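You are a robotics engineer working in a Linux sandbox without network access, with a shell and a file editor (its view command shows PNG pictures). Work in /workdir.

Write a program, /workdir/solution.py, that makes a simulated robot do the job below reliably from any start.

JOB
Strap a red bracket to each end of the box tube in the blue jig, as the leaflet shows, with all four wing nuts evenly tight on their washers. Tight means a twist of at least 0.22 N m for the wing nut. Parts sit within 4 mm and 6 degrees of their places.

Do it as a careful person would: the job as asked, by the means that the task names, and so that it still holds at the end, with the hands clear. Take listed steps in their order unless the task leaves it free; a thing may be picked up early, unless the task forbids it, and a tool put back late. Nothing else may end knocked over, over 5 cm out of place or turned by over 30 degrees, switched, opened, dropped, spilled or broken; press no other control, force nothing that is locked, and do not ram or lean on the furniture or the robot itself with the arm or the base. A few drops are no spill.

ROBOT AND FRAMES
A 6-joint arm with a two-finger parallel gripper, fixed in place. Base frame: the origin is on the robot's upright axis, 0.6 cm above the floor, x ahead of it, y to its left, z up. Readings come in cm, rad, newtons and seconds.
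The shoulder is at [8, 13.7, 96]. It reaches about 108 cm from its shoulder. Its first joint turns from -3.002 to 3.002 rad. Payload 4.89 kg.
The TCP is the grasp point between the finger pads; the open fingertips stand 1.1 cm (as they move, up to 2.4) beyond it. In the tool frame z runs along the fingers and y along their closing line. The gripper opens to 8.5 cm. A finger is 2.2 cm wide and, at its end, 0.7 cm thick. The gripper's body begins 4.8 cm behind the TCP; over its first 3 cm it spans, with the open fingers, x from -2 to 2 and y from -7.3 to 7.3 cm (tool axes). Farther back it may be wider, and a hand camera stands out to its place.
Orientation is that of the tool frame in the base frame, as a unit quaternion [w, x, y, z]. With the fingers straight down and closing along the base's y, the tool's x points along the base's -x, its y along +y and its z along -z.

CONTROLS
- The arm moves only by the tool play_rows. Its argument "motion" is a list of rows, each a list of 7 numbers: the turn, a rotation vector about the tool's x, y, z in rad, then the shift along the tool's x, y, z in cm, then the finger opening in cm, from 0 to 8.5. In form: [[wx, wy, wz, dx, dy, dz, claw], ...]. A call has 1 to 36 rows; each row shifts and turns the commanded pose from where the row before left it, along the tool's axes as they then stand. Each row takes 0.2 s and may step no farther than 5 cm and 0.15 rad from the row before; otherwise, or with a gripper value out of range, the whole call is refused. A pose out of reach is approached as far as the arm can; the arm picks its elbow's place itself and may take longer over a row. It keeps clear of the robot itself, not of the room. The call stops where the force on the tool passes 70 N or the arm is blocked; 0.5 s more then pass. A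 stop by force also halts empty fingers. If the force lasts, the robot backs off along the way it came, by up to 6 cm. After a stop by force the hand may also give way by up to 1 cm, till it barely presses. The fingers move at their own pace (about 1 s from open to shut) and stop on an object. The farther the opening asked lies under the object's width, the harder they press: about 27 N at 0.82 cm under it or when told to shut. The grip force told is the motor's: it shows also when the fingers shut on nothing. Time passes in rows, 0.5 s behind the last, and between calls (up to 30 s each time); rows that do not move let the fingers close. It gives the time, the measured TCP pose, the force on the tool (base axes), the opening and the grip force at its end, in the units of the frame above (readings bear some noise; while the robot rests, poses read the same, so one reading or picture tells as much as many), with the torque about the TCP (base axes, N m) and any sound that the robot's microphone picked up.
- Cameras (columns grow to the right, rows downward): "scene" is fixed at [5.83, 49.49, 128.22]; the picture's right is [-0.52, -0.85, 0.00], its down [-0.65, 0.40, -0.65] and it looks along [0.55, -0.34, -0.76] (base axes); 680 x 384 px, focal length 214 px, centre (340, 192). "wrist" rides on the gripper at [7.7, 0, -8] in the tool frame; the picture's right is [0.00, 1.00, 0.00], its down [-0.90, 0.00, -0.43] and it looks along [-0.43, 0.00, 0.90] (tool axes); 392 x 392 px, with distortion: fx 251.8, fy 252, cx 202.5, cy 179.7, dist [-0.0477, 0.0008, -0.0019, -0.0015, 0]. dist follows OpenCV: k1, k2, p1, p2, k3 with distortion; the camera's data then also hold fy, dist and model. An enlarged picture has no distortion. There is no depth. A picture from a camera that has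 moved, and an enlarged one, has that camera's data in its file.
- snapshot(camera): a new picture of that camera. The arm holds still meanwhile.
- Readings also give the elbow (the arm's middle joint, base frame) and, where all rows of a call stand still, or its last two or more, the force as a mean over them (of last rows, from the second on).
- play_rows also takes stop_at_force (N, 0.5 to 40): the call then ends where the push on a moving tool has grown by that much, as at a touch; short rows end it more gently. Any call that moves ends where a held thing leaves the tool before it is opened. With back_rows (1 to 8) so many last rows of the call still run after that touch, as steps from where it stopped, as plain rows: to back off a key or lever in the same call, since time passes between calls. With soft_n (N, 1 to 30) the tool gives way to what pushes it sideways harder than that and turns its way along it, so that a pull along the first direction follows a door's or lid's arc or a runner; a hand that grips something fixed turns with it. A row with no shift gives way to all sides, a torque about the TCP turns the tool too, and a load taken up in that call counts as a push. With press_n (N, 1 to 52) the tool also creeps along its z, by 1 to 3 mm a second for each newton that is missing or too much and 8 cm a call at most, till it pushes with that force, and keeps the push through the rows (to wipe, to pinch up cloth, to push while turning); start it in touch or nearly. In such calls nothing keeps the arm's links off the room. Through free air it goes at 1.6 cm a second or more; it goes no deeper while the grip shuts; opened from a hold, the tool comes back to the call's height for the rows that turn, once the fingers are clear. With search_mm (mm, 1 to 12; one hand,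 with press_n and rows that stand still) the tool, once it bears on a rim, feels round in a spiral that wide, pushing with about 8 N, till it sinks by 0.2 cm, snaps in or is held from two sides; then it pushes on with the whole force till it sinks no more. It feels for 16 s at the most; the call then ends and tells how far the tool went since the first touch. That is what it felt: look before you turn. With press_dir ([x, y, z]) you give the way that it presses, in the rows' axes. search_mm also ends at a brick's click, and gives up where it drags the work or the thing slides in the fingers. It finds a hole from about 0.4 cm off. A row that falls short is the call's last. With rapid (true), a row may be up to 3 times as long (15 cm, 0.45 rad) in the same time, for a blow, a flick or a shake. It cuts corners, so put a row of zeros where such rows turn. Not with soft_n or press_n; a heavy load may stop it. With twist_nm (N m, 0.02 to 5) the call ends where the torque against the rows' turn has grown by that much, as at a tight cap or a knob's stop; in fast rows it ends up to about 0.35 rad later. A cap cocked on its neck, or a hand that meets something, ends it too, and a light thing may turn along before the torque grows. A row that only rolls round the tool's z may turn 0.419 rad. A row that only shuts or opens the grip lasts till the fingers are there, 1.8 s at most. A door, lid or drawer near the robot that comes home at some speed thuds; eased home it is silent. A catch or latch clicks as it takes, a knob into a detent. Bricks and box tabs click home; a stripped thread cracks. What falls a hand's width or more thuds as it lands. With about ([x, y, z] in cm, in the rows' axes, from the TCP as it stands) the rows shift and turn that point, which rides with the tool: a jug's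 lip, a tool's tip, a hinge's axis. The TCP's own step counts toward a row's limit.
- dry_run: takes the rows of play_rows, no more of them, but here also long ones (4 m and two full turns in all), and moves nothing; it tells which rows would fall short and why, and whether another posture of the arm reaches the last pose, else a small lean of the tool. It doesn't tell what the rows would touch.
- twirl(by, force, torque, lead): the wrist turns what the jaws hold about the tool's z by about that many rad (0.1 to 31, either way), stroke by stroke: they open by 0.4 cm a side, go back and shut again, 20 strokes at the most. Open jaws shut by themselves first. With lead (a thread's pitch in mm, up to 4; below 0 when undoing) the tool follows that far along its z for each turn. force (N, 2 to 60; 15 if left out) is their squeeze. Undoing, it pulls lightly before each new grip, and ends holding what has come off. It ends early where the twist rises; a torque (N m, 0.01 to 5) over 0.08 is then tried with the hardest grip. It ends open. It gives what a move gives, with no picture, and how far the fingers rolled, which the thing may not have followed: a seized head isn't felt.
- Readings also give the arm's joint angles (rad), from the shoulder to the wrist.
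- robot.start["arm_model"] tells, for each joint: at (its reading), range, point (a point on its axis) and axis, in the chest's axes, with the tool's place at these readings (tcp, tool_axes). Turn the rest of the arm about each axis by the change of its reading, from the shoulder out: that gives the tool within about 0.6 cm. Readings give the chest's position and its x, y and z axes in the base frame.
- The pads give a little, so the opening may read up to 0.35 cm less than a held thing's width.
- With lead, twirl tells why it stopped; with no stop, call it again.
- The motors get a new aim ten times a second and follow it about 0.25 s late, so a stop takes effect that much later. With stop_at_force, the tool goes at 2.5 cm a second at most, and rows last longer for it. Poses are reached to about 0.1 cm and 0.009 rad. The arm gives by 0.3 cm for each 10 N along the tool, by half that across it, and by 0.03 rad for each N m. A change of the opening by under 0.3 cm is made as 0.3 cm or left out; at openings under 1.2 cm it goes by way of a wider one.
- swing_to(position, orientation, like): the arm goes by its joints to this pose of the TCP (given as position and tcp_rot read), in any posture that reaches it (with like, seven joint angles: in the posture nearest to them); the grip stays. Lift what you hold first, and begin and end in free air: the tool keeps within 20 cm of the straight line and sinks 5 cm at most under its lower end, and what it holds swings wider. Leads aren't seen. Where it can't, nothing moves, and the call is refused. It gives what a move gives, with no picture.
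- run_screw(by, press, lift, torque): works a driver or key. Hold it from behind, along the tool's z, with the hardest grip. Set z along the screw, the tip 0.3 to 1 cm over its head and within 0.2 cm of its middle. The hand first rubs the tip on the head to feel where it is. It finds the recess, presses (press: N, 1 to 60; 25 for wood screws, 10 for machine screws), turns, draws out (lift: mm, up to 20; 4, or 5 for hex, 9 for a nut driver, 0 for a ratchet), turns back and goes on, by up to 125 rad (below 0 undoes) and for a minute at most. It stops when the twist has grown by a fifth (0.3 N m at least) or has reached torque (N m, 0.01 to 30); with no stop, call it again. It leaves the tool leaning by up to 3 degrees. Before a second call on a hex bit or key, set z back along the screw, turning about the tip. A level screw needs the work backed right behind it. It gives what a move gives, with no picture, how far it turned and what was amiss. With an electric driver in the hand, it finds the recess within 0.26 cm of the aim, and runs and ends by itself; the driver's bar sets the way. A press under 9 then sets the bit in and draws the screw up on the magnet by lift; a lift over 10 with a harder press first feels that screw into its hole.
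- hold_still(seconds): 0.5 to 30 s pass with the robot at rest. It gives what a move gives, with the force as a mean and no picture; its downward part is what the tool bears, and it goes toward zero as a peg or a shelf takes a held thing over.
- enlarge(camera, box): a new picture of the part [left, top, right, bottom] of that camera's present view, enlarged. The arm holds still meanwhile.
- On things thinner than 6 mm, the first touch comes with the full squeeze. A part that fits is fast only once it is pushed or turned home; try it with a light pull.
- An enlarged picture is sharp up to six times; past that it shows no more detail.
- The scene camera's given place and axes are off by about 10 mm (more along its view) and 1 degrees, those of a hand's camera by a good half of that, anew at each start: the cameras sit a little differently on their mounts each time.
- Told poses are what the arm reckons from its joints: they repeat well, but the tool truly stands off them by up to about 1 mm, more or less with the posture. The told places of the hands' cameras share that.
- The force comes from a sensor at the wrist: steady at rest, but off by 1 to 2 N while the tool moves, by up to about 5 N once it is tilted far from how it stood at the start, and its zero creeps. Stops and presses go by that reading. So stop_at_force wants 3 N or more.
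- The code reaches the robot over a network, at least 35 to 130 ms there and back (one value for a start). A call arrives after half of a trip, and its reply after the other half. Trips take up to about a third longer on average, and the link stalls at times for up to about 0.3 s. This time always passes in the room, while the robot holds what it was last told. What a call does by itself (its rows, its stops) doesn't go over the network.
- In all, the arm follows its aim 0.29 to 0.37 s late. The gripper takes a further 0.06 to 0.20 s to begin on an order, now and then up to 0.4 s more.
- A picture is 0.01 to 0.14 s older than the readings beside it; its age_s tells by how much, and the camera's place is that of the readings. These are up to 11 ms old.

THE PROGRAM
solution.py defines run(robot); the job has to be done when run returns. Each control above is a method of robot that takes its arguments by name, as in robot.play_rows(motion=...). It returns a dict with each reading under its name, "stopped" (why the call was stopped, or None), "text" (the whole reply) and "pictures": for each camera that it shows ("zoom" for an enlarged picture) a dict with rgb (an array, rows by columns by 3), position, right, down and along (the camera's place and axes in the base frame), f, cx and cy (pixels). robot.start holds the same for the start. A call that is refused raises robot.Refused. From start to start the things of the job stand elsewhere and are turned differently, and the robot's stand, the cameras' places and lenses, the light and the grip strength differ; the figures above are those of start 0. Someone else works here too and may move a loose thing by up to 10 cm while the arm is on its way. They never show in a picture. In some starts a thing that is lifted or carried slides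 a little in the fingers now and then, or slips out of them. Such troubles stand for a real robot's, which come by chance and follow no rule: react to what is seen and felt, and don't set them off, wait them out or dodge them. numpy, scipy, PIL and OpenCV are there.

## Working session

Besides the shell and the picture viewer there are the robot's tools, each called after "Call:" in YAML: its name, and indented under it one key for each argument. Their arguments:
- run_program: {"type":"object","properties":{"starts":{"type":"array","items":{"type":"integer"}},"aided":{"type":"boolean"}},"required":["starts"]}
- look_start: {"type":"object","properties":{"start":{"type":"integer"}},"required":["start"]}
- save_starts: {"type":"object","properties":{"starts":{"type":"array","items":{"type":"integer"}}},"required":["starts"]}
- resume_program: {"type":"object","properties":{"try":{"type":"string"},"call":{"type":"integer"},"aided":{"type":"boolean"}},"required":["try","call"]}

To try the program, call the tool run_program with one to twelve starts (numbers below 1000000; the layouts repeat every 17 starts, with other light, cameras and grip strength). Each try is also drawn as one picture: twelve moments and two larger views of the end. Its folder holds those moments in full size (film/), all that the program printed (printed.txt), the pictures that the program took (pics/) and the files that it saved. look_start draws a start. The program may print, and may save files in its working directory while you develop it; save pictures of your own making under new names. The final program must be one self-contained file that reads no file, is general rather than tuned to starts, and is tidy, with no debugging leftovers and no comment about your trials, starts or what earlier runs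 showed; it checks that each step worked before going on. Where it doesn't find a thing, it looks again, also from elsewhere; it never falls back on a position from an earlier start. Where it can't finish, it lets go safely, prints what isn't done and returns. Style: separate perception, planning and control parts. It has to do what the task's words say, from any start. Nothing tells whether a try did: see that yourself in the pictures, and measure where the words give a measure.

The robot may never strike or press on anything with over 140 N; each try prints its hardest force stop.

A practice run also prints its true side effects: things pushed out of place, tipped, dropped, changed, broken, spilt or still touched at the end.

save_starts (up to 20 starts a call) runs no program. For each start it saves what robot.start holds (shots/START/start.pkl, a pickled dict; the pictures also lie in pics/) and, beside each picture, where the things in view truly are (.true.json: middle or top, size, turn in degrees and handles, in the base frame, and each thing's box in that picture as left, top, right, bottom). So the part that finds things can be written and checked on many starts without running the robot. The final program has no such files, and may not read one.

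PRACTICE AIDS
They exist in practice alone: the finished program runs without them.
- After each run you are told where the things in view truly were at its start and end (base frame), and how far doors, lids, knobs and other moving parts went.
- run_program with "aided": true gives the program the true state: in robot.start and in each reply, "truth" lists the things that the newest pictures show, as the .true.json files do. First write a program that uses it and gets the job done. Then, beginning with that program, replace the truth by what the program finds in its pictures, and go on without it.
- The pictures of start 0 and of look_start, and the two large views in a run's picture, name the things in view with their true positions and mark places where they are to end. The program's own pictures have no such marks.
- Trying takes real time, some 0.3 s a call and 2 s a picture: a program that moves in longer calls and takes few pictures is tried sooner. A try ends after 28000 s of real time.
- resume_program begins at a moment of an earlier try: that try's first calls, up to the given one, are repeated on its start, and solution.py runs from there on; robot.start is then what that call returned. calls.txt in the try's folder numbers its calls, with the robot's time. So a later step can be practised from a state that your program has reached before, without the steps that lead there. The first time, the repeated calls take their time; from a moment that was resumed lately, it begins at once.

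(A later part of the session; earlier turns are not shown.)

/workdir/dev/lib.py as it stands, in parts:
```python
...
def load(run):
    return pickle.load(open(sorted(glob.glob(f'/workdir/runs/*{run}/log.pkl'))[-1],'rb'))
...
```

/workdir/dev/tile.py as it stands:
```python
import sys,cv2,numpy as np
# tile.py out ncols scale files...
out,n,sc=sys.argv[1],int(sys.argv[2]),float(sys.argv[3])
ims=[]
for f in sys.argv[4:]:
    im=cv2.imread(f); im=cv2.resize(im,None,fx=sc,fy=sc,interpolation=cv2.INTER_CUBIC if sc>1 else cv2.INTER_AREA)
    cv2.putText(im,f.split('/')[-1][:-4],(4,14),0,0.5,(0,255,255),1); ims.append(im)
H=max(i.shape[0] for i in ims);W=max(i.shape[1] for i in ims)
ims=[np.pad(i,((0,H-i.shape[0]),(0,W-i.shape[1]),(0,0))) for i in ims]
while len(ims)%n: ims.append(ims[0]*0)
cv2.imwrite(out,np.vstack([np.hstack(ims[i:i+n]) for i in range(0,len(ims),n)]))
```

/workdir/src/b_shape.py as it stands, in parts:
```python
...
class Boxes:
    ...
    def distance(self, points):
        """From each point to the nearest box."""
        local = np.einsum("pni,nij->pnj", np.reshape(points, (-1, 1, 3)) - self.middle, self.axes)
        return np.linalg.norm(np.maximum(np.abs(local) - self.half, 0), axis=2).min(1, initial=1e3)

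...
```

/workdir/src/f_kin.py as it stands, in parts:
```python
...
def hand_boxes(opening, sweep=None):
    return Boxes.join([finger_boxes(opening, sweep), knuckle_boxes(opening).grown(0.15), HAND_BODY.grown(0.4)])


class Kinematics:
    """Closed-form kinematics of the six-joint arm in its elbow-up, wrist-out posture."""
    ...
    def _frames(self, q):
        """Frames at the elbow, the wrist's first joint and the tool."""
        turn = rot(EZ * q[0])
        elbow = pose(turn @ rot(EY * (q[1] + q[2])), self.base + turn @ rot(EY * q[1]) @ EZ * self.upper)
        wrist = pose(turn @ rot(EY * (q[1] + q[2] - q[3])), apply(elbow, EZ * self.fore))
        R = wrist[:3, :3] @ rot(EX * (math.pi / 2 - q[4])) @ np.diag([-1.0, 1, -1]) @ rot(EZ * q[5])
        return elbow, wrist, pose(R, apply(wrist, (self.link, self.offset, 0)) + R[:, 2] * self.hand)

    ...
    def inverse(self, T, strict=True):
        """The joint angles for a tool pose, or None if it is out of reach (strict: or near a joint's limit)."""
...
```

```bash
cd /workdir && cat dev/x6.py dev/devhooks.py dev/truthw.py dev/lib.py dev/show.py dev/t_plan.py dev/x7.py; ls runs/015_start7 runs/015_start7/pics runs/015_start7/film
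```

```text
def setup(robot):
    arm=Arm(robot); eye=Eye(arm)
    p=Picture(robot.start['pictures']['scene']); J,s=fit_jig(p,blue_patches(p)); J=upright_jig(J)
    W=World(J); W.things=[Thing(LEAFLET,J@pose(None,(x,17,0))) for x in (-10,10)]
    pilot=Pilot(arm,W); sc=Scout(pilot,eye)
    sc.view(J[:3,3],[36],[75],[0]); p=eye.take(); J,s=fit_jig(p,blue_patches(p)+[J]); W.jig=upright_jig(J)
    sc.gauge(); J=W.jig
    for x,y in ((-35,5),(0,8),(24,8),(24,-8)):
        if sc.view(apply(J,(x,y,0)),[36,42,48],[78,68,58],[0]): eye.take()
    W.things=truth_world(uniq([t for k in sorted(DEVLOG['truth'])[::-1] for t in DEVLOG['truth'][k]]),J).things
    return arm,eye,W,pilot,sc,Handler(sc),Planner(arm.kin,W)
def body(robot):
    arm,eye,W,pilot,sc,H,P=setup(robot); J=W.jig
    def fetch(th,goals,firm=True):
        for k in range(4):
            pics,s=sc.examine(th); hop=P.next_hop(th,goals,firm); H.pick(th,hop,pics)
            if hop.last: return hop.target
            H.bring(hop.target,2.5); H.lower(hop.target); H.release()
    def twins(th,T): return [(0,J@T@k) for k in th.kind.twins]
    for th,x in zip(sorted(W.all(STRAP),key=lambda t:t.middle@J[:3,0]),(-9.3,9.3)):
        T=fetch(th,twins(th,pose(rot(EZ*math.pi/2),(x,0,0)))); H.bring(T,2.5); H.lower(T,slow=1.8); H.release(); sc.examine(th)
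    th=W.all(TUBE)[0]; T=fetch(th,twins(th,pose(None,(0,0,3.3)))); H.bring(T,4); H.lower(T,slow=2.8); H.release(); sc.examine(th)
    for th,x in zip(W.all(BRACKET),(1,-1)):
        st=min(W.all(STRAP),key=lambda t:-x*t.middle@J[:3,0]); sc.examine(st)
        a,b=apply(st.pose,[(4.1,0,7.4),(-4.1,0,7.4)]); d=(a-b)*np.sign((a-b)@J[:3,1])*-x
        T=fetch(th,[(0,pose(frame_zx(EZ,d),[*(a+b)[:2]/2,J[2,3]+6.6]))]); H.bring(T,2.5)
        if H.lower(T,slow=1.8)>.3:
            eye.take(); arm.play([arm.aim]*3,press_n=8,search_mm=3); H.height_over(T)
        H.release(); sc.examine(th)
    bolts=[]
    for st in W.all(STRAP):
        sc.examine(st); bolts+=list(apply(st.pose,[(4.1,0,BOLT_TOP),(-4.1,0,BOLT_TOP)]))
    for th,b in zip(W.all(WASHER),bolts):
        T=fetch(th,[(0,pose(J[:3,:3],[*b[:2],J[2,3]+7.0])@k) for k in WASHER.twins]); T=shifted(T,-.35*EZ); H.bring(T,3.5)
        if H.lower(T,slow=1.6)>.55:
            eye.take((196,260),50); arm.play([arm.aim]*3,press_n=5,search_mm=3); H.height_over(T)
        H.release(); th.pose=T; sc.examine(th,2)
    for th in W.all(NUT):
        sc.examine(th)
        goals=[(c+2*up+abs(a),shifted(NUT.shape.resting(T[:3,:3]@rot(EX*a),T[:3,3],W.bench),up*EZ)) for c,T in P.lay_outs(th,NUT.rests[:1],P.free_spots(th,3)) for a in (0,.3,-.3) for up in (0,.4)]
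        T=fetch(th,goals,False); H.bring(T,2.5); H.lower(T,beyond=.6,slow=1.3); H.release(); sc.examine(th)
        DEV_event('state',D=eye.correction,jig=J,world=[(t.kind.name,t.pose) for t in W.things],bolts=bolts); DEV('checkpoint')
def run(robot): DEV_run(body,robot)
import pickle,time,traceback
DEVLOG={'pics':[],'events':[]}
np.set_printoptions(precision=3,suppress=True,linewidth=170)
DEVTXT=[]; DEVT0=time.time()
def DEV_picture(p,eye):
    p.id=len(DEVLOG['pics'])
    DEVLOG['pics'].append(dict(png=cv2.imencode('.png',p.rgb)[1],told=p.told,camera=p.camera,f=p.f,centre=p.centre,tool=p.tool,opening=eye.arm.opening,t=eye.arm.reply['time_s']))
def DEV(*a):
    DEVTXT.append(f"[{len(DEVLOG['pics'])-1}|{DEVLOG.get('calls',0)}] "+' '.join(f'{x:.3f}' if isinstance(x,(float,np.floating)) else str(x) for x in a))
def DEV_event(name,**k): DEVLOG['events'].append(dict(name=name,pic=len(DEVLOG['pics'])-1,**k))
class DEV_Robot:
    def __init__(s,r): s._r=r; s.start=r.start; s.Refused=r.Refused; DEVLOG['calls']=0; DEVLOG['truth']={}
    def __getattr__(s,n):
        def f(**k):
            r=getattr(s._r,n)(**k); DEVLOG['calls']+=1
            if 'truth' in r: DEVLOG['truth'][len(DEVLOG['pics'])]=r['truth']
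            extra=[l for l in r['text'].split('\n') if l.split(':')[0] not in ('time_s','position','tcp_rot','wrist_force','torque','opening','finger_force','joint angles','elbow','chest position','chest axes','taken','mean force') and not l.startswith('joints allow') and 'times; it has' not in l and 'changed by as much as was asked' not in l]
            if extra: DEV('   >>',n,' / '.join(extra)[:400])
            return r
        return f
def DEV_run(body,robot):
    try: body(DEV_Robot(robot))
    except Exception: DEV(traceback.format_exc()); print(traceback.format_exc()[-600:])
    DEV('real',time.time()-DEVT0,'cpu',time.process_time())
    pickle.dump(DEVLOG,open('log.pkl','wb')); open('log.txt','w').write('\n'.join(DEVTXT)+'\n')

DEV_NAMES={'strap':'black bolt strap','tube':'box tube','bracket':'red angle bracket','washer':'large washer'}
def DEV_fit(tag,thing,T,score,pictures,world,frame=None):
    F=world.jig if frame is None else frame; c=thing.shape.middle if frame is None else apply(inv(thing.pose),frame[:3,3])
    mid=apply(T,thing.shape.middle); tr=''
    if DEVLOG['truth']:
        cand=[t for t in DEVLOG['truth'][max(DEVLOG['truth'])] if t['name']==DEV_NAMES.get(thing.kind.name,thing.kind.name)]
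        if cand:
            t=min(cand,key=lambda t:norm(t['centre']-mid)); tr=f"| truth-fit {((t['centre']-mid)@F[:3,:3]).round(2)} tilt {t['tilt']}"
    DEV(tag,thing.kind.name,f'{score:.2f} at',apply(inv(world.jig),mid).round(2),f'tilt {math.degrees(angle_between(T[:3,2],EZ)):.1f} moved',((apply(T,c)-apply(thing.pose,c))@F[:3,:3]).round(2),np.degrees(rotvec(T[:3,:3]@thing.pose[:3,:3].T)@F[:3,:3]).round(1),tr)
    DEV_event('fit',tag=tag,kind=thing.kind.name,T=T,score=score,pics=[p.id for p in pictures],world=[(t.kind.name,t.pose) for t in world.things if t is not thing],jig=world.jig,prior=thing.pose)
def truth_world(things,J):
    """world from truth; nuts get only a rough place"""
    W=World(J); z=W.bench
    for t in things:
        c=np.array(t['centre']); R=rot(EZ*rad(t['yaw'])); n=t['name']
        if n=='box tube': W.things.append(Thing(TUBE,pose(R,[*c[:2],z+3])))
        if n=='peg board': W.things.append(Thing(PEG_BOARD,pose(R,[*c[:2],z])))
        if n=='batten board': W.things.append(Thing(BATTEN_BOARD,pose(R,[*c[:2],z])))
        if n=='leaflet': W.things.append(Thing(LEAFLET,pose(R,[*c[:2],z])@pose(None,(0,-6.05,0))))
        if n=='large washer': W.things.append(Thing(WASHER,pose(J[:3,:3],[*c[:2],z+2.3])))
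        if n=='red angle bracket': W.things.append(Thing(BRACKET,BRACKET.shape.resting(rot(HALF_TURN)@R,c,z+1.9)))
        if n=='black bolt strap': W.things.append(Thing(STRAP,STRAP.shape.resting(R@rot(EX*rad(-92)),c,z)))
    for t in things:
        c=np.array(t['centre'])
        if t['name']=='wing nut': W.things.append(Thing(NUT,NUT.shape.resting(rot(EZ*rad(t['yaw']))@rot(EX*rad(t['tilt'])),c,W.floor(c))))
    return W
def uniq(things):
    out=[]
    for t in things:
        if not any(u['name']==t['name'] and norm(np.subtract(u['centre'],t['centre']))<1 for u in out): out.append(t)
    return out
import pickle,sys,glob,time
for _f in sorted(glob.glob('/workdir/src/*.py')): exec(compile(open(_f).read(),_f,'exec'))
np.set_printoptions(precision=3,suppress=True,linewidth=170)
def draw(pic,items,sc=2,screens=None,label=None):
    im=cv2.resize(pic.rgb[:,:,::-1],None,fx=sc,fy=sc,interpolation=cv2.INTER_CUBIC if sc>=1 else cv2.INTER_AREA)
    for k,(sh,T) in enumerate(items):
        i,w,uv,n=pic.edges(sh,T,screens)
        for p,m in zip((uv+.5)*sc-.5,n):
            t=np.array([m[1],-m[0]])*1.0
            cv2.line(im,tuple(((p-t)*16).round().astype(int)),tuple(((p+t)*16).round().astype(int)),[(0,255,255),(255,0,255),(0,255,0),(255,255,0)][k%4],1,cv2.LINE_AA,4)
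    if label: cv2.putText(im,label,(4,14),0,0.45,(0,0,0),3); cv2.putText(im,label,(4,14),0,0.45,(255,255,255),1)
    return im
def sheet(ims,n,out='/workdir/v/a.png'):
    H=max(i.shape[0] for i in ims);W=max(i.shape[1] for i in ims)
    ims=[np.pad(i,((0,H-i.shape[0]),(0,W-i.shape[1]),(0,0))) for i in ims]
    while len(ims)%n: ims.append(ims[0]*0)
    cv2.imwrite(out,np.vstack([np.hstack(ims[i:i+n]) for i in range(0,len(ims),n)]))
def measure(build,P,obs,reach=(0.3,0.2,0.15,0.1,0.07,0.05,0.05),fixed=(),prior=0.15):
    """obs: list of [picture,T]; each picture has its own free pose. Fits the parameters in P."""
    from scipy.spatial import cKDTree
    keys=[k for k in P if k not in fixed]; P=dict(P)
    for r in reach:
        sh=build(**P); D=[]
        feat=lambda s:np.hstack([s.points,(s.side1+s.side2)*2,np.abs(s.tangents)])
        for k in keys:
            s2=build(**{**P,k:P[k]+1e-3}); d,j=cKDTree(feat(s2)).query(feat(sh))
            dd=s2.points[j]-sh.points; dd-=sh.tangents*(dd*sh.tangents).sum(1)[:,None]; dd/=1e-3; dd[np.linalg.norm(dd,axis=1)>5]=0; D.append(dd)
        D=np.array(D); n=len(keys); N=n+6*len(obs); Js=[];ms=[];ws=[]
        for k,(pic,T) in enumerate(obs):
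            i,w,uv,nr=pic.edges(sh,T); mid=apply(T,sh.middle); px=max(2,r*pic.pixels_per_cm(mid))
            m,ds=find_edges(pic,uv,nr,px); pts=apply(T,sh.points[i]); g=edge_gradient(pic,pts,nr)
            J=np.zeros((len(i),N)); J[:,:n]=np.einsum('kpi,pi->pk',D[:,i],g@T[:3,:3]); J[:,n+6*k:n+6*k+3]=np.cross(pts-mid,g); J[:,n+6*k+3:n+6*k+6]=g
            Js.append(J/px);ms.append(m/px);ws.append(w*ds)
        J,m,w0=map(np.concatenate,(Js,ms,ws)); x=np.zeros(N)
        for wd in (1,.6,.4,.3):
            w=w0/(1+((m-J@x)/wd)**2)**2; x=np.linalg.solve(J.T@(J*w[:,None])+np.diag([prior**-2*.3]*n+[1]*(N-n)),J.T@(w*m))
        for k,v in zip(keys,x): P[k]+=v
        for k,o in enumerate(obs): o[1]=shifted(turned(o[1],x[n+6*k:n+6*k+3],apply(o[1],sh.middle)),x[n+6*k+3:n+6*k+6])
    print({k:round(float(v),3) for k,v in P.items()}); return P
def logpic(e,D=np.eye(4)):
    t,r,p=e; pic=Picture(p,D); w,x,y,z=r['tcp_rot']; pic.tool=pose(Rotation.from_quat([x,y,z,w]).as_matrix(),r['position']); pic.r=r
    pic.hand=Boxes.join([finger_boxes(r['opening']),knuckle_boxes(r['opening'])]).grown(.2).at(pic.tool); return pic
D3=pose(rot([-0.006,-0.007,0.002]),[0.105,-0.352,0.916])
def mkpic(e,D=None):
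    rgb=cv2.imdecode(e['png'],1); t=e['told']
    p=Picture(dict(rgb=rgb,along=t[:3,2],right=t[:3,0],position=t[:3,3],f=e['f'],cx=e['centre'][0]+.5,cy=e['centre'][1]+.5))
    p.camera=e['camera'] if D is None else t@D; p.tool=e['tool']; o=e['opening']; p.opening=o
    p.hand=Boxes.join([finger_boxes(o).grown(0.08), knuckle_boxes(o).grown(0.1)]).at(p.tool); return p
def survey_log(s):
    f=[g for k in ('009','010','011') for g in glob.glob(f'/workdir/runs/{k}_start{s}/log.pkl')][0]; L=pickle.load(open(f,'rb'))
    c=[e for e in L['events'] if e['name']=='cal'][0]; L['J'],L['D'],L['mount']=c['J'],c['D'],c['mount']
    L['things']=list({(t['name'],tuple(t['centre'])):t for v in L['truth'].values() for t in v}.values())
    L['P']=[mkpic(e,c['D']) for e in L['pics']]; return L
def DEV(*a): print(*a)
exec(open('/workdir/dev/truthw.py').read())
KINDS={k.name:k for k in list(globals().values()) if isinstance(k,Kind)}
def load(run):
    return pickle.load(open(sorted(glob.glob(f'/workdir/runs/*{run}/log.pkl'))[-1],'rb'))
def ev_world(e):
    W=World(e['jig']); W.things=[Thing(KINDS[n],T) for n,T in e['world']]; return W
exec(open('/workdir/dev/lib.py').read())
# show.py run scale ncols ids...   (a-b ranges)
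L=load(sys.argv[1]); sc=float(sys.argv[2]); ids=[]
for a in sys.argv[4:]: ids+=list(range(int(a.split('-')[0]),int(a.split('-')[-1])+1))
ims=[]
for i in ids:
    if i>=len(L['pics']): break
    ev=[e for e in L['events'] if e['name']=='fit' and i in e['pics']][-2:]
    ims.append(draw(mkpic(L['pics'][i]),[(KINDS[e['kind']].shape,e['T']) for e in ev],sc,label=f"{i} "+' '.join(f"{e['tag']} {e['score']:.2f}" for e in ev)))
sheet(ims,int(sys.argv[3]))
exec(open('/workdir/dev/lib.py').read())
G={}
for s in map(int,sys.argv[1:]):
    L=survey_log(s); J=L['J']; W=truth_world(uniq(L['things']),J); kin=Kinematics(pickle.load(open(f'/workdir/shots/{s}/start.pkl','rb')))
    P=Planner(kin,W); P._grasps=G; t=time.time(); print('start',s)
    if s==0:
        ev=[e for e in L['events'] if e['name']=='wide']; sheet([draw(L['P'][e['pic']],W.drawn(),1.3) for e in ev[2:8:2]],3)
    W.things=[t for t in W.things if t.kind is not NUT]
    def go(th,T):
        h=P.next_hop(th,[(0,J@T@k) for k in th.kind.twins]); th.pose=J@T
        if h is None: print('NO PLAN',th.kind.name)
    for th,x in zip(W.all(STRAP),(9.3,-9.3)): go(th,pose(rot(EZ*math.pi/2),(x,0,0)))
    go(W.all(TUBE)[0],pose(None,(0,0,3.3)))
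    for th,x in zip(W.all(BRACKET),(1,-1)): go(th,pose(rot(-x*EZ*math.pi/2),(x*9.3,0,6.6)))
    for th,(x,y) in zip(W.all(WASHER),itertools.product((9.3,-9.3),(4.1,-4.1))): go(th,pose(None,(x,y,7.05)))
    print(time.time()-t)
print({k.name:len(g.poses) for k,g in G.items()})
def run(robot):
    s=robot.start; print({k:s[k] for k in ('position','tcp_rot','joint angles','elbow','opening','wrist_force')})
    robot.snapshot(camera='wrist'); robot.snapshot(camera='scene')
runs/015_start7:
calls.txt
film
film.png
pics
printed.txt
solution.py

runs/015_start7/film:
00_0s.png
01_21s.png
02_58s.png
03_82s.png
04_131s.png
05_164s.png
06_241s.png
07_299s.png
08_419s.png
09_521s.png
10_676s.png
11_697s.png

runs/015_start7/pics:
441_wrist.json
441_wrist.png
442_scene.json
442_scene.png
```

```bash
cd /workdir && python dev/tile.py v/a.png 2 1.3 runs/015_start7/pics/441_wrist.png runs/015_start7/pics/442_scene.png; cat runs/015_start7/printed.txt; tail -40 runs/014_start7/log.txt; tail -8 runs/014_start7/calls.txt | cut -c1-400; ls runs/014_start7 runs/014_start7/film
```

```text
{'position': [30.06, 35.22, 77.2], 'tcp_rot': [0.578, -0.031, 0.815, -0.034], 'joint angles': [1.154, 1.101, 0.0, 2.337, 4.273, 2.628, 0.571], 'elbow': [20.7, 34.89, 115.19], 'opening': 4.41, 'wrist_force': [1.1, -2.5, -1.4]}
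[110|346]    >> play_rows stopped in row 4: the held thing left the tool; the commanded pose is now the measured one
[110|346] lifted 0.000 55.300 F [ 0.   0.  -0.9]
[111|347] in hand washer 0.00 at [27.23  9.69  5.46] tilt 1.6 moved [-0.05 -0.   -0.01] [-0.   0.6  0. ] | truth-fit [-0.09  3.17  4.91] tilt 0
[112|349] in hand washer 0.00 at [ 9.22 -4.06 10.15] tilt 0.3 moved [0. 0. 0.] [-0. -0. -0.] | truth-fit [3.99 7.1  3.55] tilt 0
[112|353] height 0.891 lateral [ 0.042 -0.018] F [0.  0.  0.7] [ 0.02 -0.04  0.01] 0.000
[113|355]    >> play_rows the tool went since the first touch: [0.19, 0.0, 0.0]
[113|355] height 0.881 lateral [0.186 0.14 ] F [-1.3  1.2  4.4] [-0.03 -0.03  0.  ] 0.000
[115|362] examine washer 0.220
[115|362] recognise washer [(0.13, 0.18), (0.12, 0.43), (0.09, 0.22), (0.06, 0.49), (0.05, 0.53), (0.05, 0.33)]
[115|362] examine washer 0.53 at [ 8.69 -2.51  0.24] tilt 0.9 moved [-0.58  1.56 -6.41] [  0.4   0.8 -18.8] | truth-fit [0.68 6.59 6.36] tilt 0
[118|368] examine wing nut 0.683
[118|368] recognise wing nut [(0.42, 0.68), (0.25, 0.28), (0.21, 0.69), (0.21, 0.18), (0.2, 0.68), (0.2, 0.68)]
[118|368] examine wing nut 0.69 at [26.92 -0.02  1.22] tilt 90.5 moved [-0.25 -0.16 -0.03] [ 14.9 -13.6   0.1] | truth-fit [ 0.03 -0.04 -0.02] tilt 90
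[121|374] examine wing nut 0.659
[121|374] recognise wing nut [(0.44, 0.66), (0.26, 0.28), (0.2, 0.36), (0.19, 0.66), (0.18, 0.66), (0.18, 0.66)]
[121|374] examine wing nut 0.66 at [26.95 -0.04  1.23] tilt 90.4 moved [ 0.03 -0.03  0.02] [ 0.3 -0.4 -0. ] | truth-fit [-0.   -0.01 -0.04] tilt 90
[121|374] plan wing nut 7 checked; [(11, 64, 3.7, 2.6)]
[122|376] last look wing nut 0.69 at [26.91 -0.02  1.23] tilt 90.4 moved [-0.04  0.02 -0.  ] [-0.  -0.  -0.5] | truth-fit [ 0.04 -0.03 -0.04] tilt 90
[122|379] gripped 2.560 of 3.700 68.300 F [-0.3 -0.2  4.8] off [-0.014  0.027 -0.235]
[122|380] lifted 2.560 68.700 F [-0.6  0.1 -1.4]
[123|381] in hand wing nut 0.18 at [26.87 -0.04  5.05] tilt 93.1 moved [-0.04 -0.01 -0.02] [ 0.2  2.8 -0.5] | truth-fit [ 0.09 -0.44 -0.05] tilt 98
[124|383] in hand wing nut 0.24 at [  0.4  -16.43   2.82] tilt 21.0 moved [ 0.03 -0.    0.01] [-0.   4.   0.1] | truth-fit [ 0.04 -0.47  0.08] tilt 21
[124|388] height -0.058 lateral [-0.06   0.037] F [ 1.2 -3.  -0.5] [ 0.1  -0.08  0.4 ] 2.530
[124|391]    >> play_rows the forearm leant on something, up to 99 N / hardest press of base, trunk or arm so far: 42 N / stops so far: 1, the hardest at 742 N / stopped in row 1: the force on the tool passed its limit at 742 N (the readings are from after the stop); the commanded pose is now the measured one
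[124|391] Traceback (most recent call last):
  File "solution.py", line 1406, in DEV_run
    try: body(DEV_Robot(robot))
         ~~~~^^^^^^^^^^^^^^^^^^
  File "solution.py", line 1483, in body
    T=fetch(th,goals,False); H.bring(T,2.5); H.lower(T,beyond=.6,slow=1.3); H.release(); sc.examine(th)
                                                                                         ~~~~~~~~~~^^^^
  File "solution.py", line 1283, in examine
    T, score = fit(thing.shape, thing.pose, pictures, (2 * thing.kind.cell, *NEAR), FREE, screens)
               ~~~^^^^^^^^^^^^^^^^^^^^^^^^^^^^^^^^^^^^^^^^^^^^^^^^^^^^^^^^^^^^^^^^^^^^^^^^^^^^^^^^
  File "solution.py", line 617, in fit
    J, miss, weight, distinct = map(np.concatenate, (rows, misses, weights, distincts))
    ^^^^^^^^^^^^^^^^^^^^^^^^^
ValueError: need at least one array to concatenate

[124|391] real 550.454 cpu 45.326
384 686.7 s play_rows
385 687.6 s play_rows
386 688.6 s play_rows
387 692.1 s play_rows
388 693.4 s play_rows
389 694.9 s play_rows
390 696.7 s play_rows
391 698.4 s play_rows
runs/014_start7:
calls.txt
film
film.png
log.pkl
log.txt
pics
printed.txt
solution.py

runs/014_start7/film:
00_0s.png
01_21s.png
02_58s.png
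03_82s.png
04_112s.png
05_164s.png
06_214s.png
07_299s.png
08_375s.png
09_468s.png
10_642s.png
11_698s.png
```

View /workdir/v/a.png

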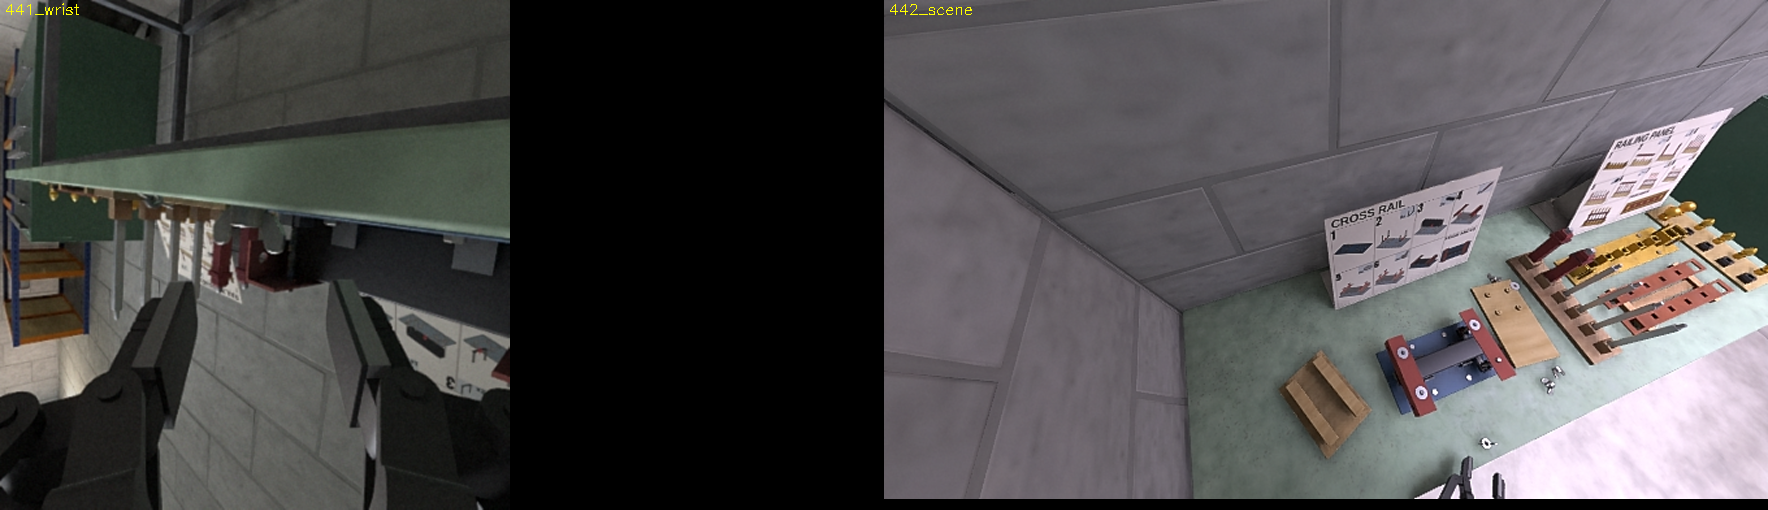

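View /workdir/runs/015_start7/film.png

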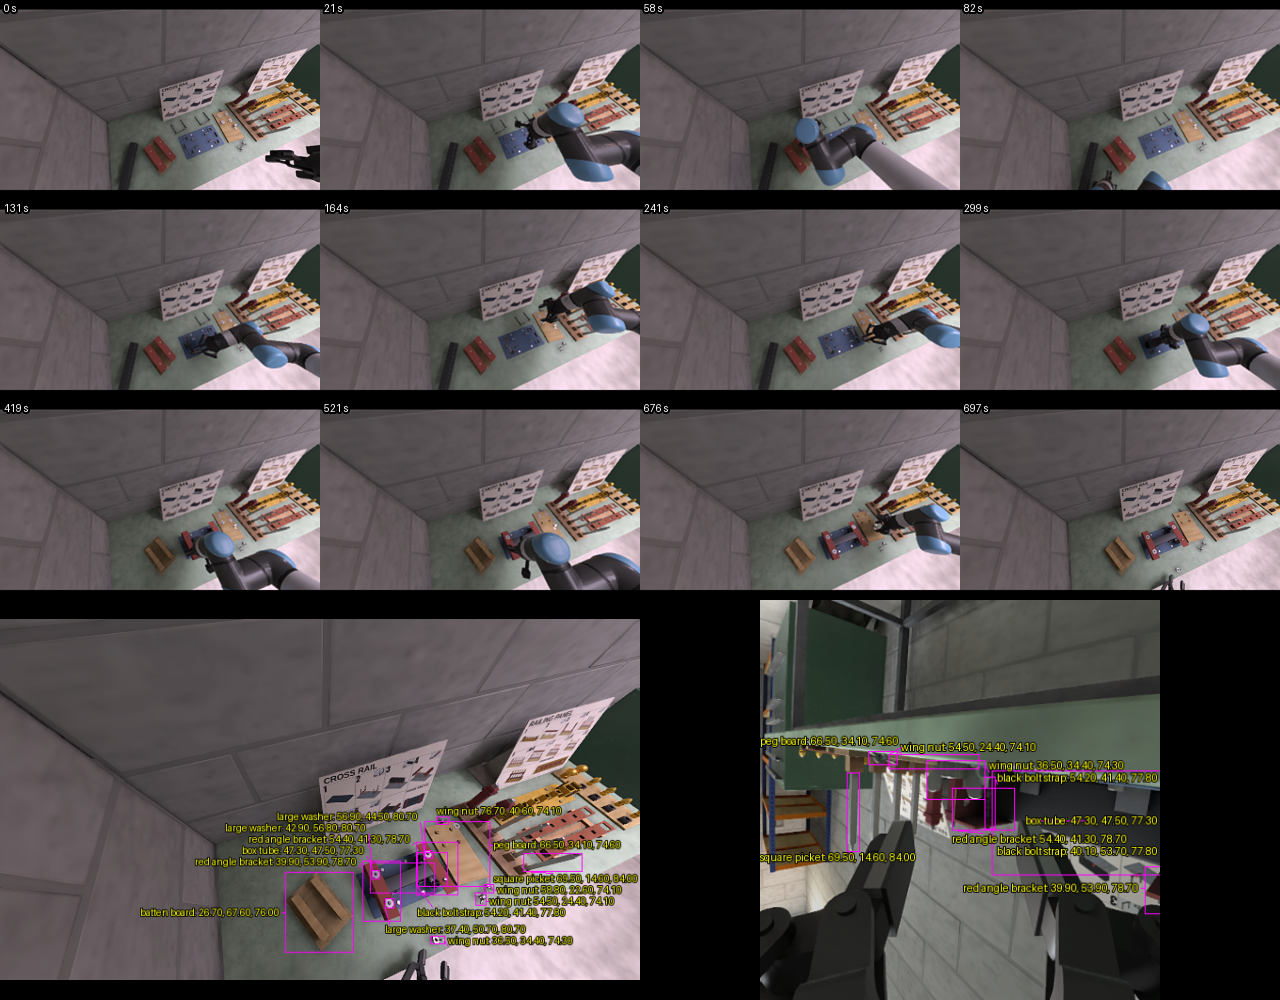

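```bash
cd /workdir && cat > solution.py <<'E'
def run(robot):
    K=('position','tcp_rot','joint angles','elbow','opening','wrist_force')
    s=robot.start; print({k:s[k] for k in K})
    print(robot.dry_run(motion=[[0,0,0,0,0,0,8.5]]*2)['text'])
    s=robot.play_rows(motion=[[0,0,0,0,0,0,8.5]]*2); print(s['text'])
    robot.snapshot(camera='wrist'); robot.snapshot(camera='scene')
E
```

```text
(no output)
```

Call:
resume_program:
  try: "014_start7"
  call: 390

```text
start 7: the program ran to its end; ended at 700 s after 4 calls; force stops 1, the hardest at 708 N; side effects: none; picture: runs/016_start7/film.png
truly, at the start (base frame, cm): box tube middle [13.9, 79.9, 76.3], turned -157.0 degrees; black bolt strap middle [48.5, 64.3, 73.8], turned -34.0 degrees; red angle bracket middle [23.7, 68.6, 77.1], turned -109.0 degrees; large washer middle [66.4, 38.0, 75.6], turned -138.0 degrees; large washer middle [70.4, 33.5, 75.6], turned -138.0 degrees; black bolt strap middle [62.8, 51.3, 73.8], turned -35.0 degrees; red angle bracket middle [30.9, 66.3, 77.1], turned -109.0 degrees; large washer middle [70.0, 41.3, 75.6], turned -138.0 degrees; large washer middle [74.1, 36.9, 75.6], turned -138.0 degrees; wing nut middle [67.7, 29.8, 75.3], turned 5.0 degrees; wing nut middle [54.5, 24.4, 74.1], turned -125.0 degrees; wing nut middle [58.8, 22.6, 74.1], turned -45.0 degrees; wing nut middle [76.7, 40.6, 74.1], turned 85.0 degrees; square picket middle [69.5, 14.6, 84.0], turned -41.0 degrees; square picket middle [72.5, 18.0, 84.0], turned -41.0 degrees; peg board middle [66.5, 34.1, 74.6], turned -48.0 degrees
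truly, at the end (base frame, cm): box tube middle [47.3, 47.5, 77.3], turned -41.0 degrees; red angle bracket middle [54.4, 41.3, 78.7], turned 49.0 degrees; large washer middle [42.9, 56.8, 80.7], turned -75.0 degrees; large washer middle [37.4, 50.7, 80.7], turned -4.0 degrees; black bolt strap middle [54.2, 41.4, 77.8], turned 49.0 degrees; red angle bracket middle [39.9, 53.9, 78.7], turned -133.0 degrees; large washer middle [56.9, 44.5, 80.7], turned 6.0 degrees; wing nut middle [36.5, 34.4, 74.3], turned 119.0 degrees; wing nut middle [54.5, 24.4, 74.1], turned -125.0 degrees; wing nut middle [58.8, 22.6, 74.1], turned -45.0 degrees; wing nut middle [76.7, 40.6, 74.1], turned 85.0 degrees; batten board middle [26.7, 67.6, 76.0], turned -19.0 degrees; peg board middle [66.5, 34.1, 74.6], turned -48.0 degrees; leaflet middle [66.5, 66.7, 88.0], turned -39.0 degrees; square picket middle [69.5, 14.6, 84.0], turned -41.0 degrees; square picket middle [72.5, 18.0, 84.0], turned -41.0 degrees
{'position': [30.06, 35.22, 77.2], 'tcp_rot': [0.578, -0.031, 0.815, -0.034], 'joint angles': [1.154, 1.101, 0.0, 2.337, 4.273, 2.628, 0.571], 'elbow': [20.7, 34.89, 115.19], 'opening': 4.41, 'wrist_force': [1.1, -2.5, -1.4]}
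every row is in reach
time_s: 698.5
position: [36.29, 42.39, 75.78]
tcp_rot: [0.651, -0.124, 0.746, -0.068]
wrist_force: [43.7, 5.4, 61.6]
mean force: [8.71, 0.2, -8.51]
torque: [-3.43, 5.3, 2.63]
opening: 7.2
finger_force: 0.1
joint angles: [1.087, 1.271, 0.0, 1.972, 4.541, 2.581, -0.037]
elbow: [24.3, 36.3, 108.62]
joints allow a turn about the tool's z of: [2.793, -1.396]
the forearm leant on something, up to 271 N
chest position: [-0.06, -0.06, 96.0]
chest axes: [[1.0, -0.0002, 0.0009], [0.0002, 1.0, 0.0008], [-0.0009, -0.0008, 1.0]]
hardest press of base, trunk or arm so far: 127 N
stops so far: 1, the hardest at 708 N
stopped in row 1: the force on the tool passed its limit at 708 N (the readings are from after the stop); the commanded pose is now the measured one
```

```bash
cd /workdir && cat > /tmp/t.py <<'E'
exec(open('/workdir/dev/lib.py').read())
st=pickle.load(open('shots/7/start.pkl','rb')); kin=Kinematics(st); print(kin.limits, kin.base,kin.upper,kin.fore,kin.offset,kin.link,kin.hand); print(st['arm_model']); print(st['text'])
def seg(q):
    e,w,T=kin._frames(q); 
    fore=np.linspace(e[:3,3],w[:3,3],30)
    return [hand_boxes(o).at(T).distance(fore).min() for o in (4.4,8.5)], kin.bodies[2].at(T).distance(fore).min(), w[:3,3], T[:3,3]-kin.hand*T[:3,2]
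print(seg(np.array([1.154,1.101,2.337,4.273,2.628,0.571])))
for d in (0,2.793,-1.396,-2.793,1.396): print(d,seg(np.array([1.087, 1.271, 1.972, 4.541, 2.581, -0.037+d])))
L=load('014_start7')
R=[]
for i,p in enumerate(L['pics']):
    q=kin.inverse(p['tool'],False); s=seg(q); R.append((min(s[0][1],s[1]),i,q))
for r in sorted(R,key=lambda r:r[0])[:10]: print(r)
Q=np.array([r[2] for r in R]); print(Q.min(0),Q.max(0))
E
python /tmp/t.py
```

```text
[[-2.907  2.907]
 [-1.598  1.895]
 [ 0.25   2.802]
 [-1.092  4.705]
 [ 0.3    2.8  ]
 [-2.994  2.994]] [ 6.   -0.01 96.  ] 42.49874786813755 39.19954621339763 13.405788669541918 9.97130579103103 24.207575000000002
{'at': [0.31887, -0.06475, 0.0, 1.96664, 1.90171, 1.56975, 0.31922], 'range': [[-2.96706, 2.96706], [-1.65806, 1.95477], [0.0, 0.0], [0.03491, 2.86234], [-1.15192, 4.76475], [-2.96706, 2.96706], [-3.05433, 3.05433]], 'point': [[6.0, 0.0, 0.0], [1.67, 13.1, 0.0], [1.67, 13.1, 0.0], [3.17, -0.2, 42.41], [38.37, 11.43, 29.67], [34.39, 23.49, 29.67], [43.88, 26.63, 19.67]], 'axis': [[0.0, 0.0, 1.0], [-0.3136, 0.9496, 0.0], [0.0, 0.0, 0.0], [-0.3136, 0.9496, 0.0], [0.3136, -0.9496, 0.0], [-0.9496, -0.3136, 0.0001], [-0.0005, 0.0009, -1.0]], 'slides': [False, False, False, False, False, False, False], 'tcp': [43.87, 26.64, 5.47], 'tool_axes': [[-1.0, 0.0002, 0.0005], [0.0002, 1.0, 0.0009], [-0.0005, 0.0009, -1.0]]}
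time_s: 0.0
position: [43.87, 26.64, 101.49]
tcp_rot: [0.0, 0.0, 1.0, 0.001]
wrist_force: [0.0, 0.0, 0.0]
torque: [0.0, 0.0, 0.0]
opening: 8.51
finger_force: 0.0
joint angles: [0.319, -0.065, 0.0, 1.967, 1.902, 1.569, 0.319]
elbow: [3.19, -0.19, 138.38]
chest position: [0.0, -0.01, 96.0]
chest axes: [[1.0, 0.0, 0.0], [0.0, 1.0, 0.0], [0.0, 0.0, 1.0]]
([np.float64(4.633522937773552), np.float64(3.8340945154914676)], np.float64(5.565213656738429), array([16.706, 24.171, 77.749]), array([ 7.157, 35.718, 85.141]))
0 ([np.float64(3.4337495872034776), np.float64(3.029116956284048)], np.float64(5.729348061041143), array([23.04 , 32.42 , 69.553]), array([12.423, 41.034, 79.155]))
2.793 ([np.float64(2.8161362699635166), np.float64(2.8161362699635166)], np.float64(5.134845280527634), array([23.04 , 32.42 , 69.553]), array([12.423, 41.034, 79.155]))
-1.396 ([np.float64(0.695291088301079), np.float64(0.695291088301079)], np.float64(5.628588597906928), array([23.04 , 32.42 , 69.553]), array([12.423, 41.034, 79.155]))
-2.793 ([np.float64(3.568992228705006), np.float64(3.0601182950209234)], np.float64(5.205731238805265), array([23.04 , 32.42 , 69.553]), array([12.423, 41.034, 79.155]))
1.396 ([np.float64(2.360385299612837), np.float64(2.360385299612837)], np.float64(5.371032257469098), array([23.04 , 32.42 , 69.553]), array([12.423, 41.034, 79.155]))
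(np.float64(5.6245544490278325), 124, array([1.011, 1.017, 2.356, 4.238, 2.48 , 0.499]))
(np.float64(8.145970670165022), 38, array([1.62 , 0.666, 1.986, 2.906, 2.282, 1.189]))
(np.float64(8.318655177842047), 39, array([1.558, 0.67 , 1.969, 2.928, 2.259, 1.122]))
(np.float64(8.750440918957661), 5, array([ 0.915,  0.541,  1.676,  2.187,  2.106, -1.505]))
(np.float64(8.963460656657007), 9, array([0.938, 0.513, 1.774, 2.331, 2.031, 1.465]))
(np.float64(9.1719124247295), 25, array([0.402, 0.648, 1.802, 1.822, 0.679, 0.818]))
(np.float64(9.33764036747575), 23, array([1.543, 0.593, 1.974, 2.791, 2.102, 1.147]))
(np.float64(9.504069598828659), 24, array([1.499, 0.612, 1.958, 2.817, 2.101, 1.105]))
(np.float64(9.515093692340022), 3, array([ 0.337,  0.484,  1.754,  2.071,  1.135, -1.95 ]))
(np.float64(9.559208130627002), 31, array([ 0.345,  0.685,  1.424,  2.121,  1.233, -1.556]))
[ 0.166  0.253  0.54   1.169  0.679 -2.941] [1.62  1.017 2.356 4.238 2.48  2.991]
```

View /workdir/runs/016_start7/film.png

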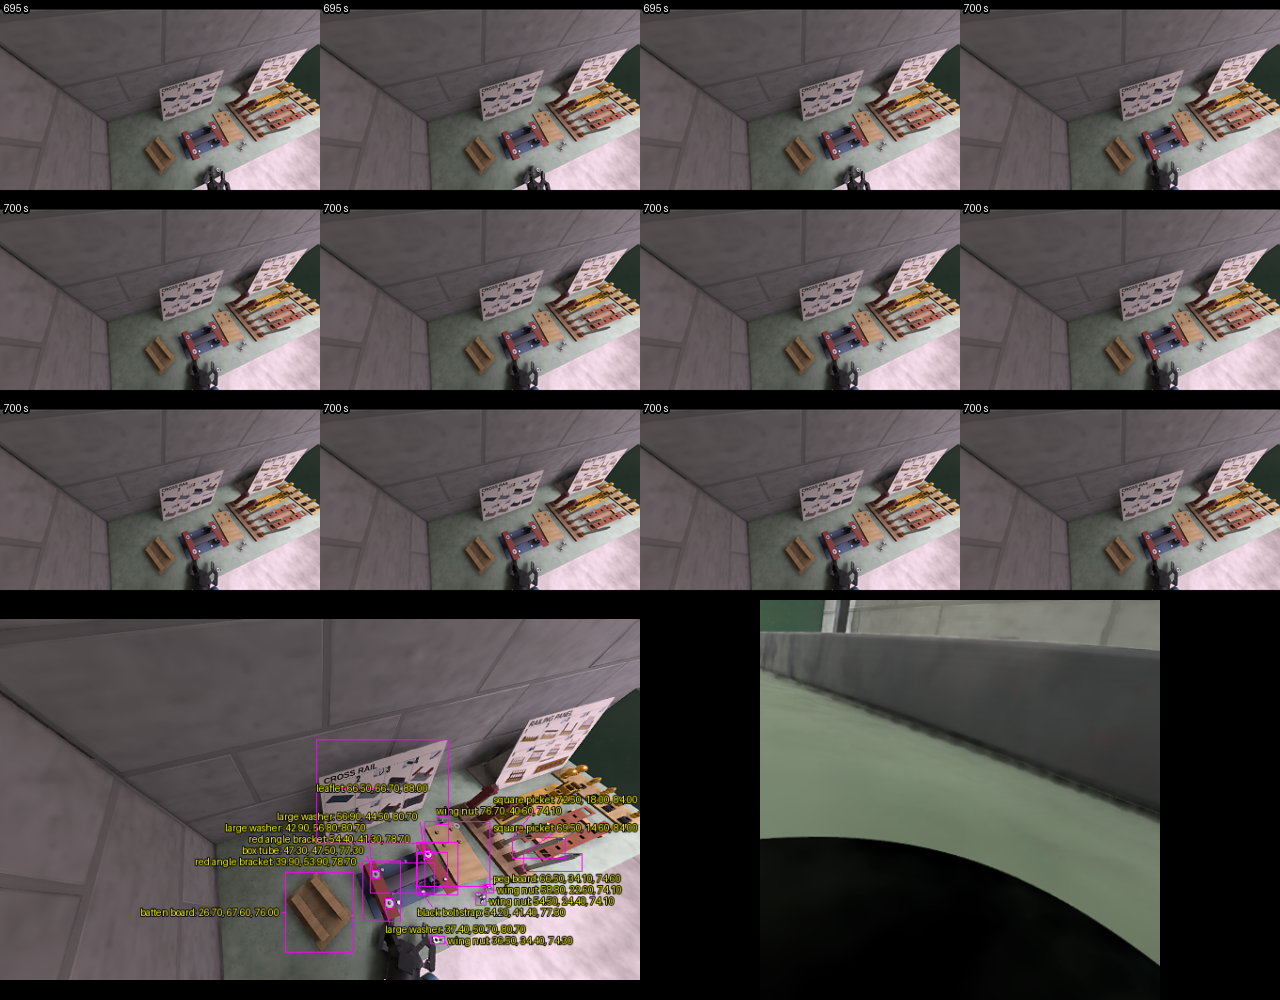

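```bash
cd /workdir
grep -E "gripped|lifted|touch floor|plan " runs/014_start7/log.txt | cut -c1-150; grep -h -i "finger_force\|squeeze" runs/012*/printed.txt runs/012*/log.txt 2>/dev/null | head -5; ls runs
```

```text
[16|41] plan strap 31 checked; [(2, 2, 0.25, 0.3), (42, 50, 0.78, 1.8)]
[17|47] touch floor True -0.000 height 0.111
[17|49] gripped 0.250 of 0.250 63.000 F [-0.1  0.2 -0.2] off [-0.029 -0.071  0.024]
[17|50] lifted 0.250 63.700 F [ 0.   0.1 -1.6]
[22|67] plan strap 3 checked; [(33, 60, 0.78, 2.0)]
[23|73] touch floor True -0.019 height 0.057
[23|75] gripped 0.760 of 0.780 68.700 F [ 0.3 -1.7 -0.2] off [-0.068 -0.036 -0.008]
[23|76] lifted 0.760 68.500 F [ 1. -2. -2.]
[31|98] plan strap 31 checked; [(2, 2, 0.25, 0.3), (42, 50, 0.78, 1.8)]
[32|104] touch floor True -0.003 height 0.125
[32|106] gripped 0.250 of 0.250 63.400 F [ 0.2 -0.1 -0.1] off [ 0.01  -0.061  0.037]
[32|107] lifted 0.250 63.100 F [-0.3  0.  -2.1]
[37|124] plan strap 3 checked; [(43, 50, 0.78, 1.8)]
[38|130] touch floor True 0.008 height 0.072
[38|132] gripped 0.760 of 0.780 69.100 F [ 1.  -2.7 -0.4] off [-0.048  0.03   0.02 ]
[38|133] lifted 0.760 68.100 F [ 1.1 -2.3 -1.9]
[46|155] plan tube 2 checked; [(0, 0, 4.0, 0.2)]
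[47|160] gripped 4.010 of 4.000 69.200 F [-0.8  0.2  0.5] off [ 0.084  0.033 -0.002]
[47|161] lifted 4.010 68.500 F [ 0.   0.  -6.7]
[58|188] plan bracket 2 checked; [(0, 0, 3.8, 0.5)]
[59|193] gripped 3.760 of 3.800 66.300 F [-0.5 -1.5  2.5] off [-0.003 -0.018 -0.007]
[59|194] lifted 3.760 66.700 F [-0.1 -0.2 -4.3]
[70|223] plan bracket 2 checked; [(0, 0, 3.8, 0.2)]
[71|228] gripped 3.760 of 3.800 65.900 F [-0.9 -1.9  0.2] off [ 0.031  0.025 -0.035]
[71|229] lifted 3.760 65.900 F [ 0.1  0.  -5.7]
[85|263] plan washer 13 checked; [(0, 0, 2.4, 1.1)]
[86|268] gripped 2.390 of 2.400 68.800 F [-0.3  0.4 -0.2] off [-0.051  0.037 -0.026]
[86|269] lifted 2.390 68.800 F [-0.1 -0.1 -1. ]
[93|288] plan washer 13 checked; [(2, 0, 2.4, 1.1)]
[94|293] gripped 2.360 of 2.400 68.400 F [-0.2  0.1  0.1] off [ 0.005  0.007 -0.019]
[94|294] lifted 2.360 68.600 F [-0.2  0.1 -0.9]
[101|315] plan washer 13 checked; [(2, 0, 2.4, 1.2)]
[102|320] gripped 2.360 of 2.400 68.800 F [-0.6  0.1  0.2] off [ 0.021  0.038 -0.022]
[102|321] lifted 2.360 69.300 F [-0.3 -0.1 -1.2]
[109|340] plan washer 13 checked; [(1, 0, 2.4, 1.2)]
[110|345] gripped 2.200 of 2.400 68.900 F [-0.3 -0.1 -0.1] off [ 0.044 -0.008 -0.035]
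[110|346] lifted 0.000 55.300 F [ 0.   0.  -0.9]
[121|374] plan wing nut 7 checked; [(11, 64, 3.7, 2.6)]
[122|379] gripped 2.560 of 3.700 68.300 F [-0.3 -0.2  4.8] off [-0.014  0.027 -0.235]
[122|380] lifted 2.560 68.700 F [-0.6  0.1 -1.4]
002_start1
003_start3
004_start3
005_start3
006_start13
008_start3
009_start0
009_start1
009_start2
010_start10
010_start11
010_start12
010_start13
010_start14
010_start3
010_start4
010_start5
010_start6
010_start7
010_start8
010_start9
011_start15
011_start16
012_start1
012_start8
013_start7
014_start7
015_start7
016_start7
```

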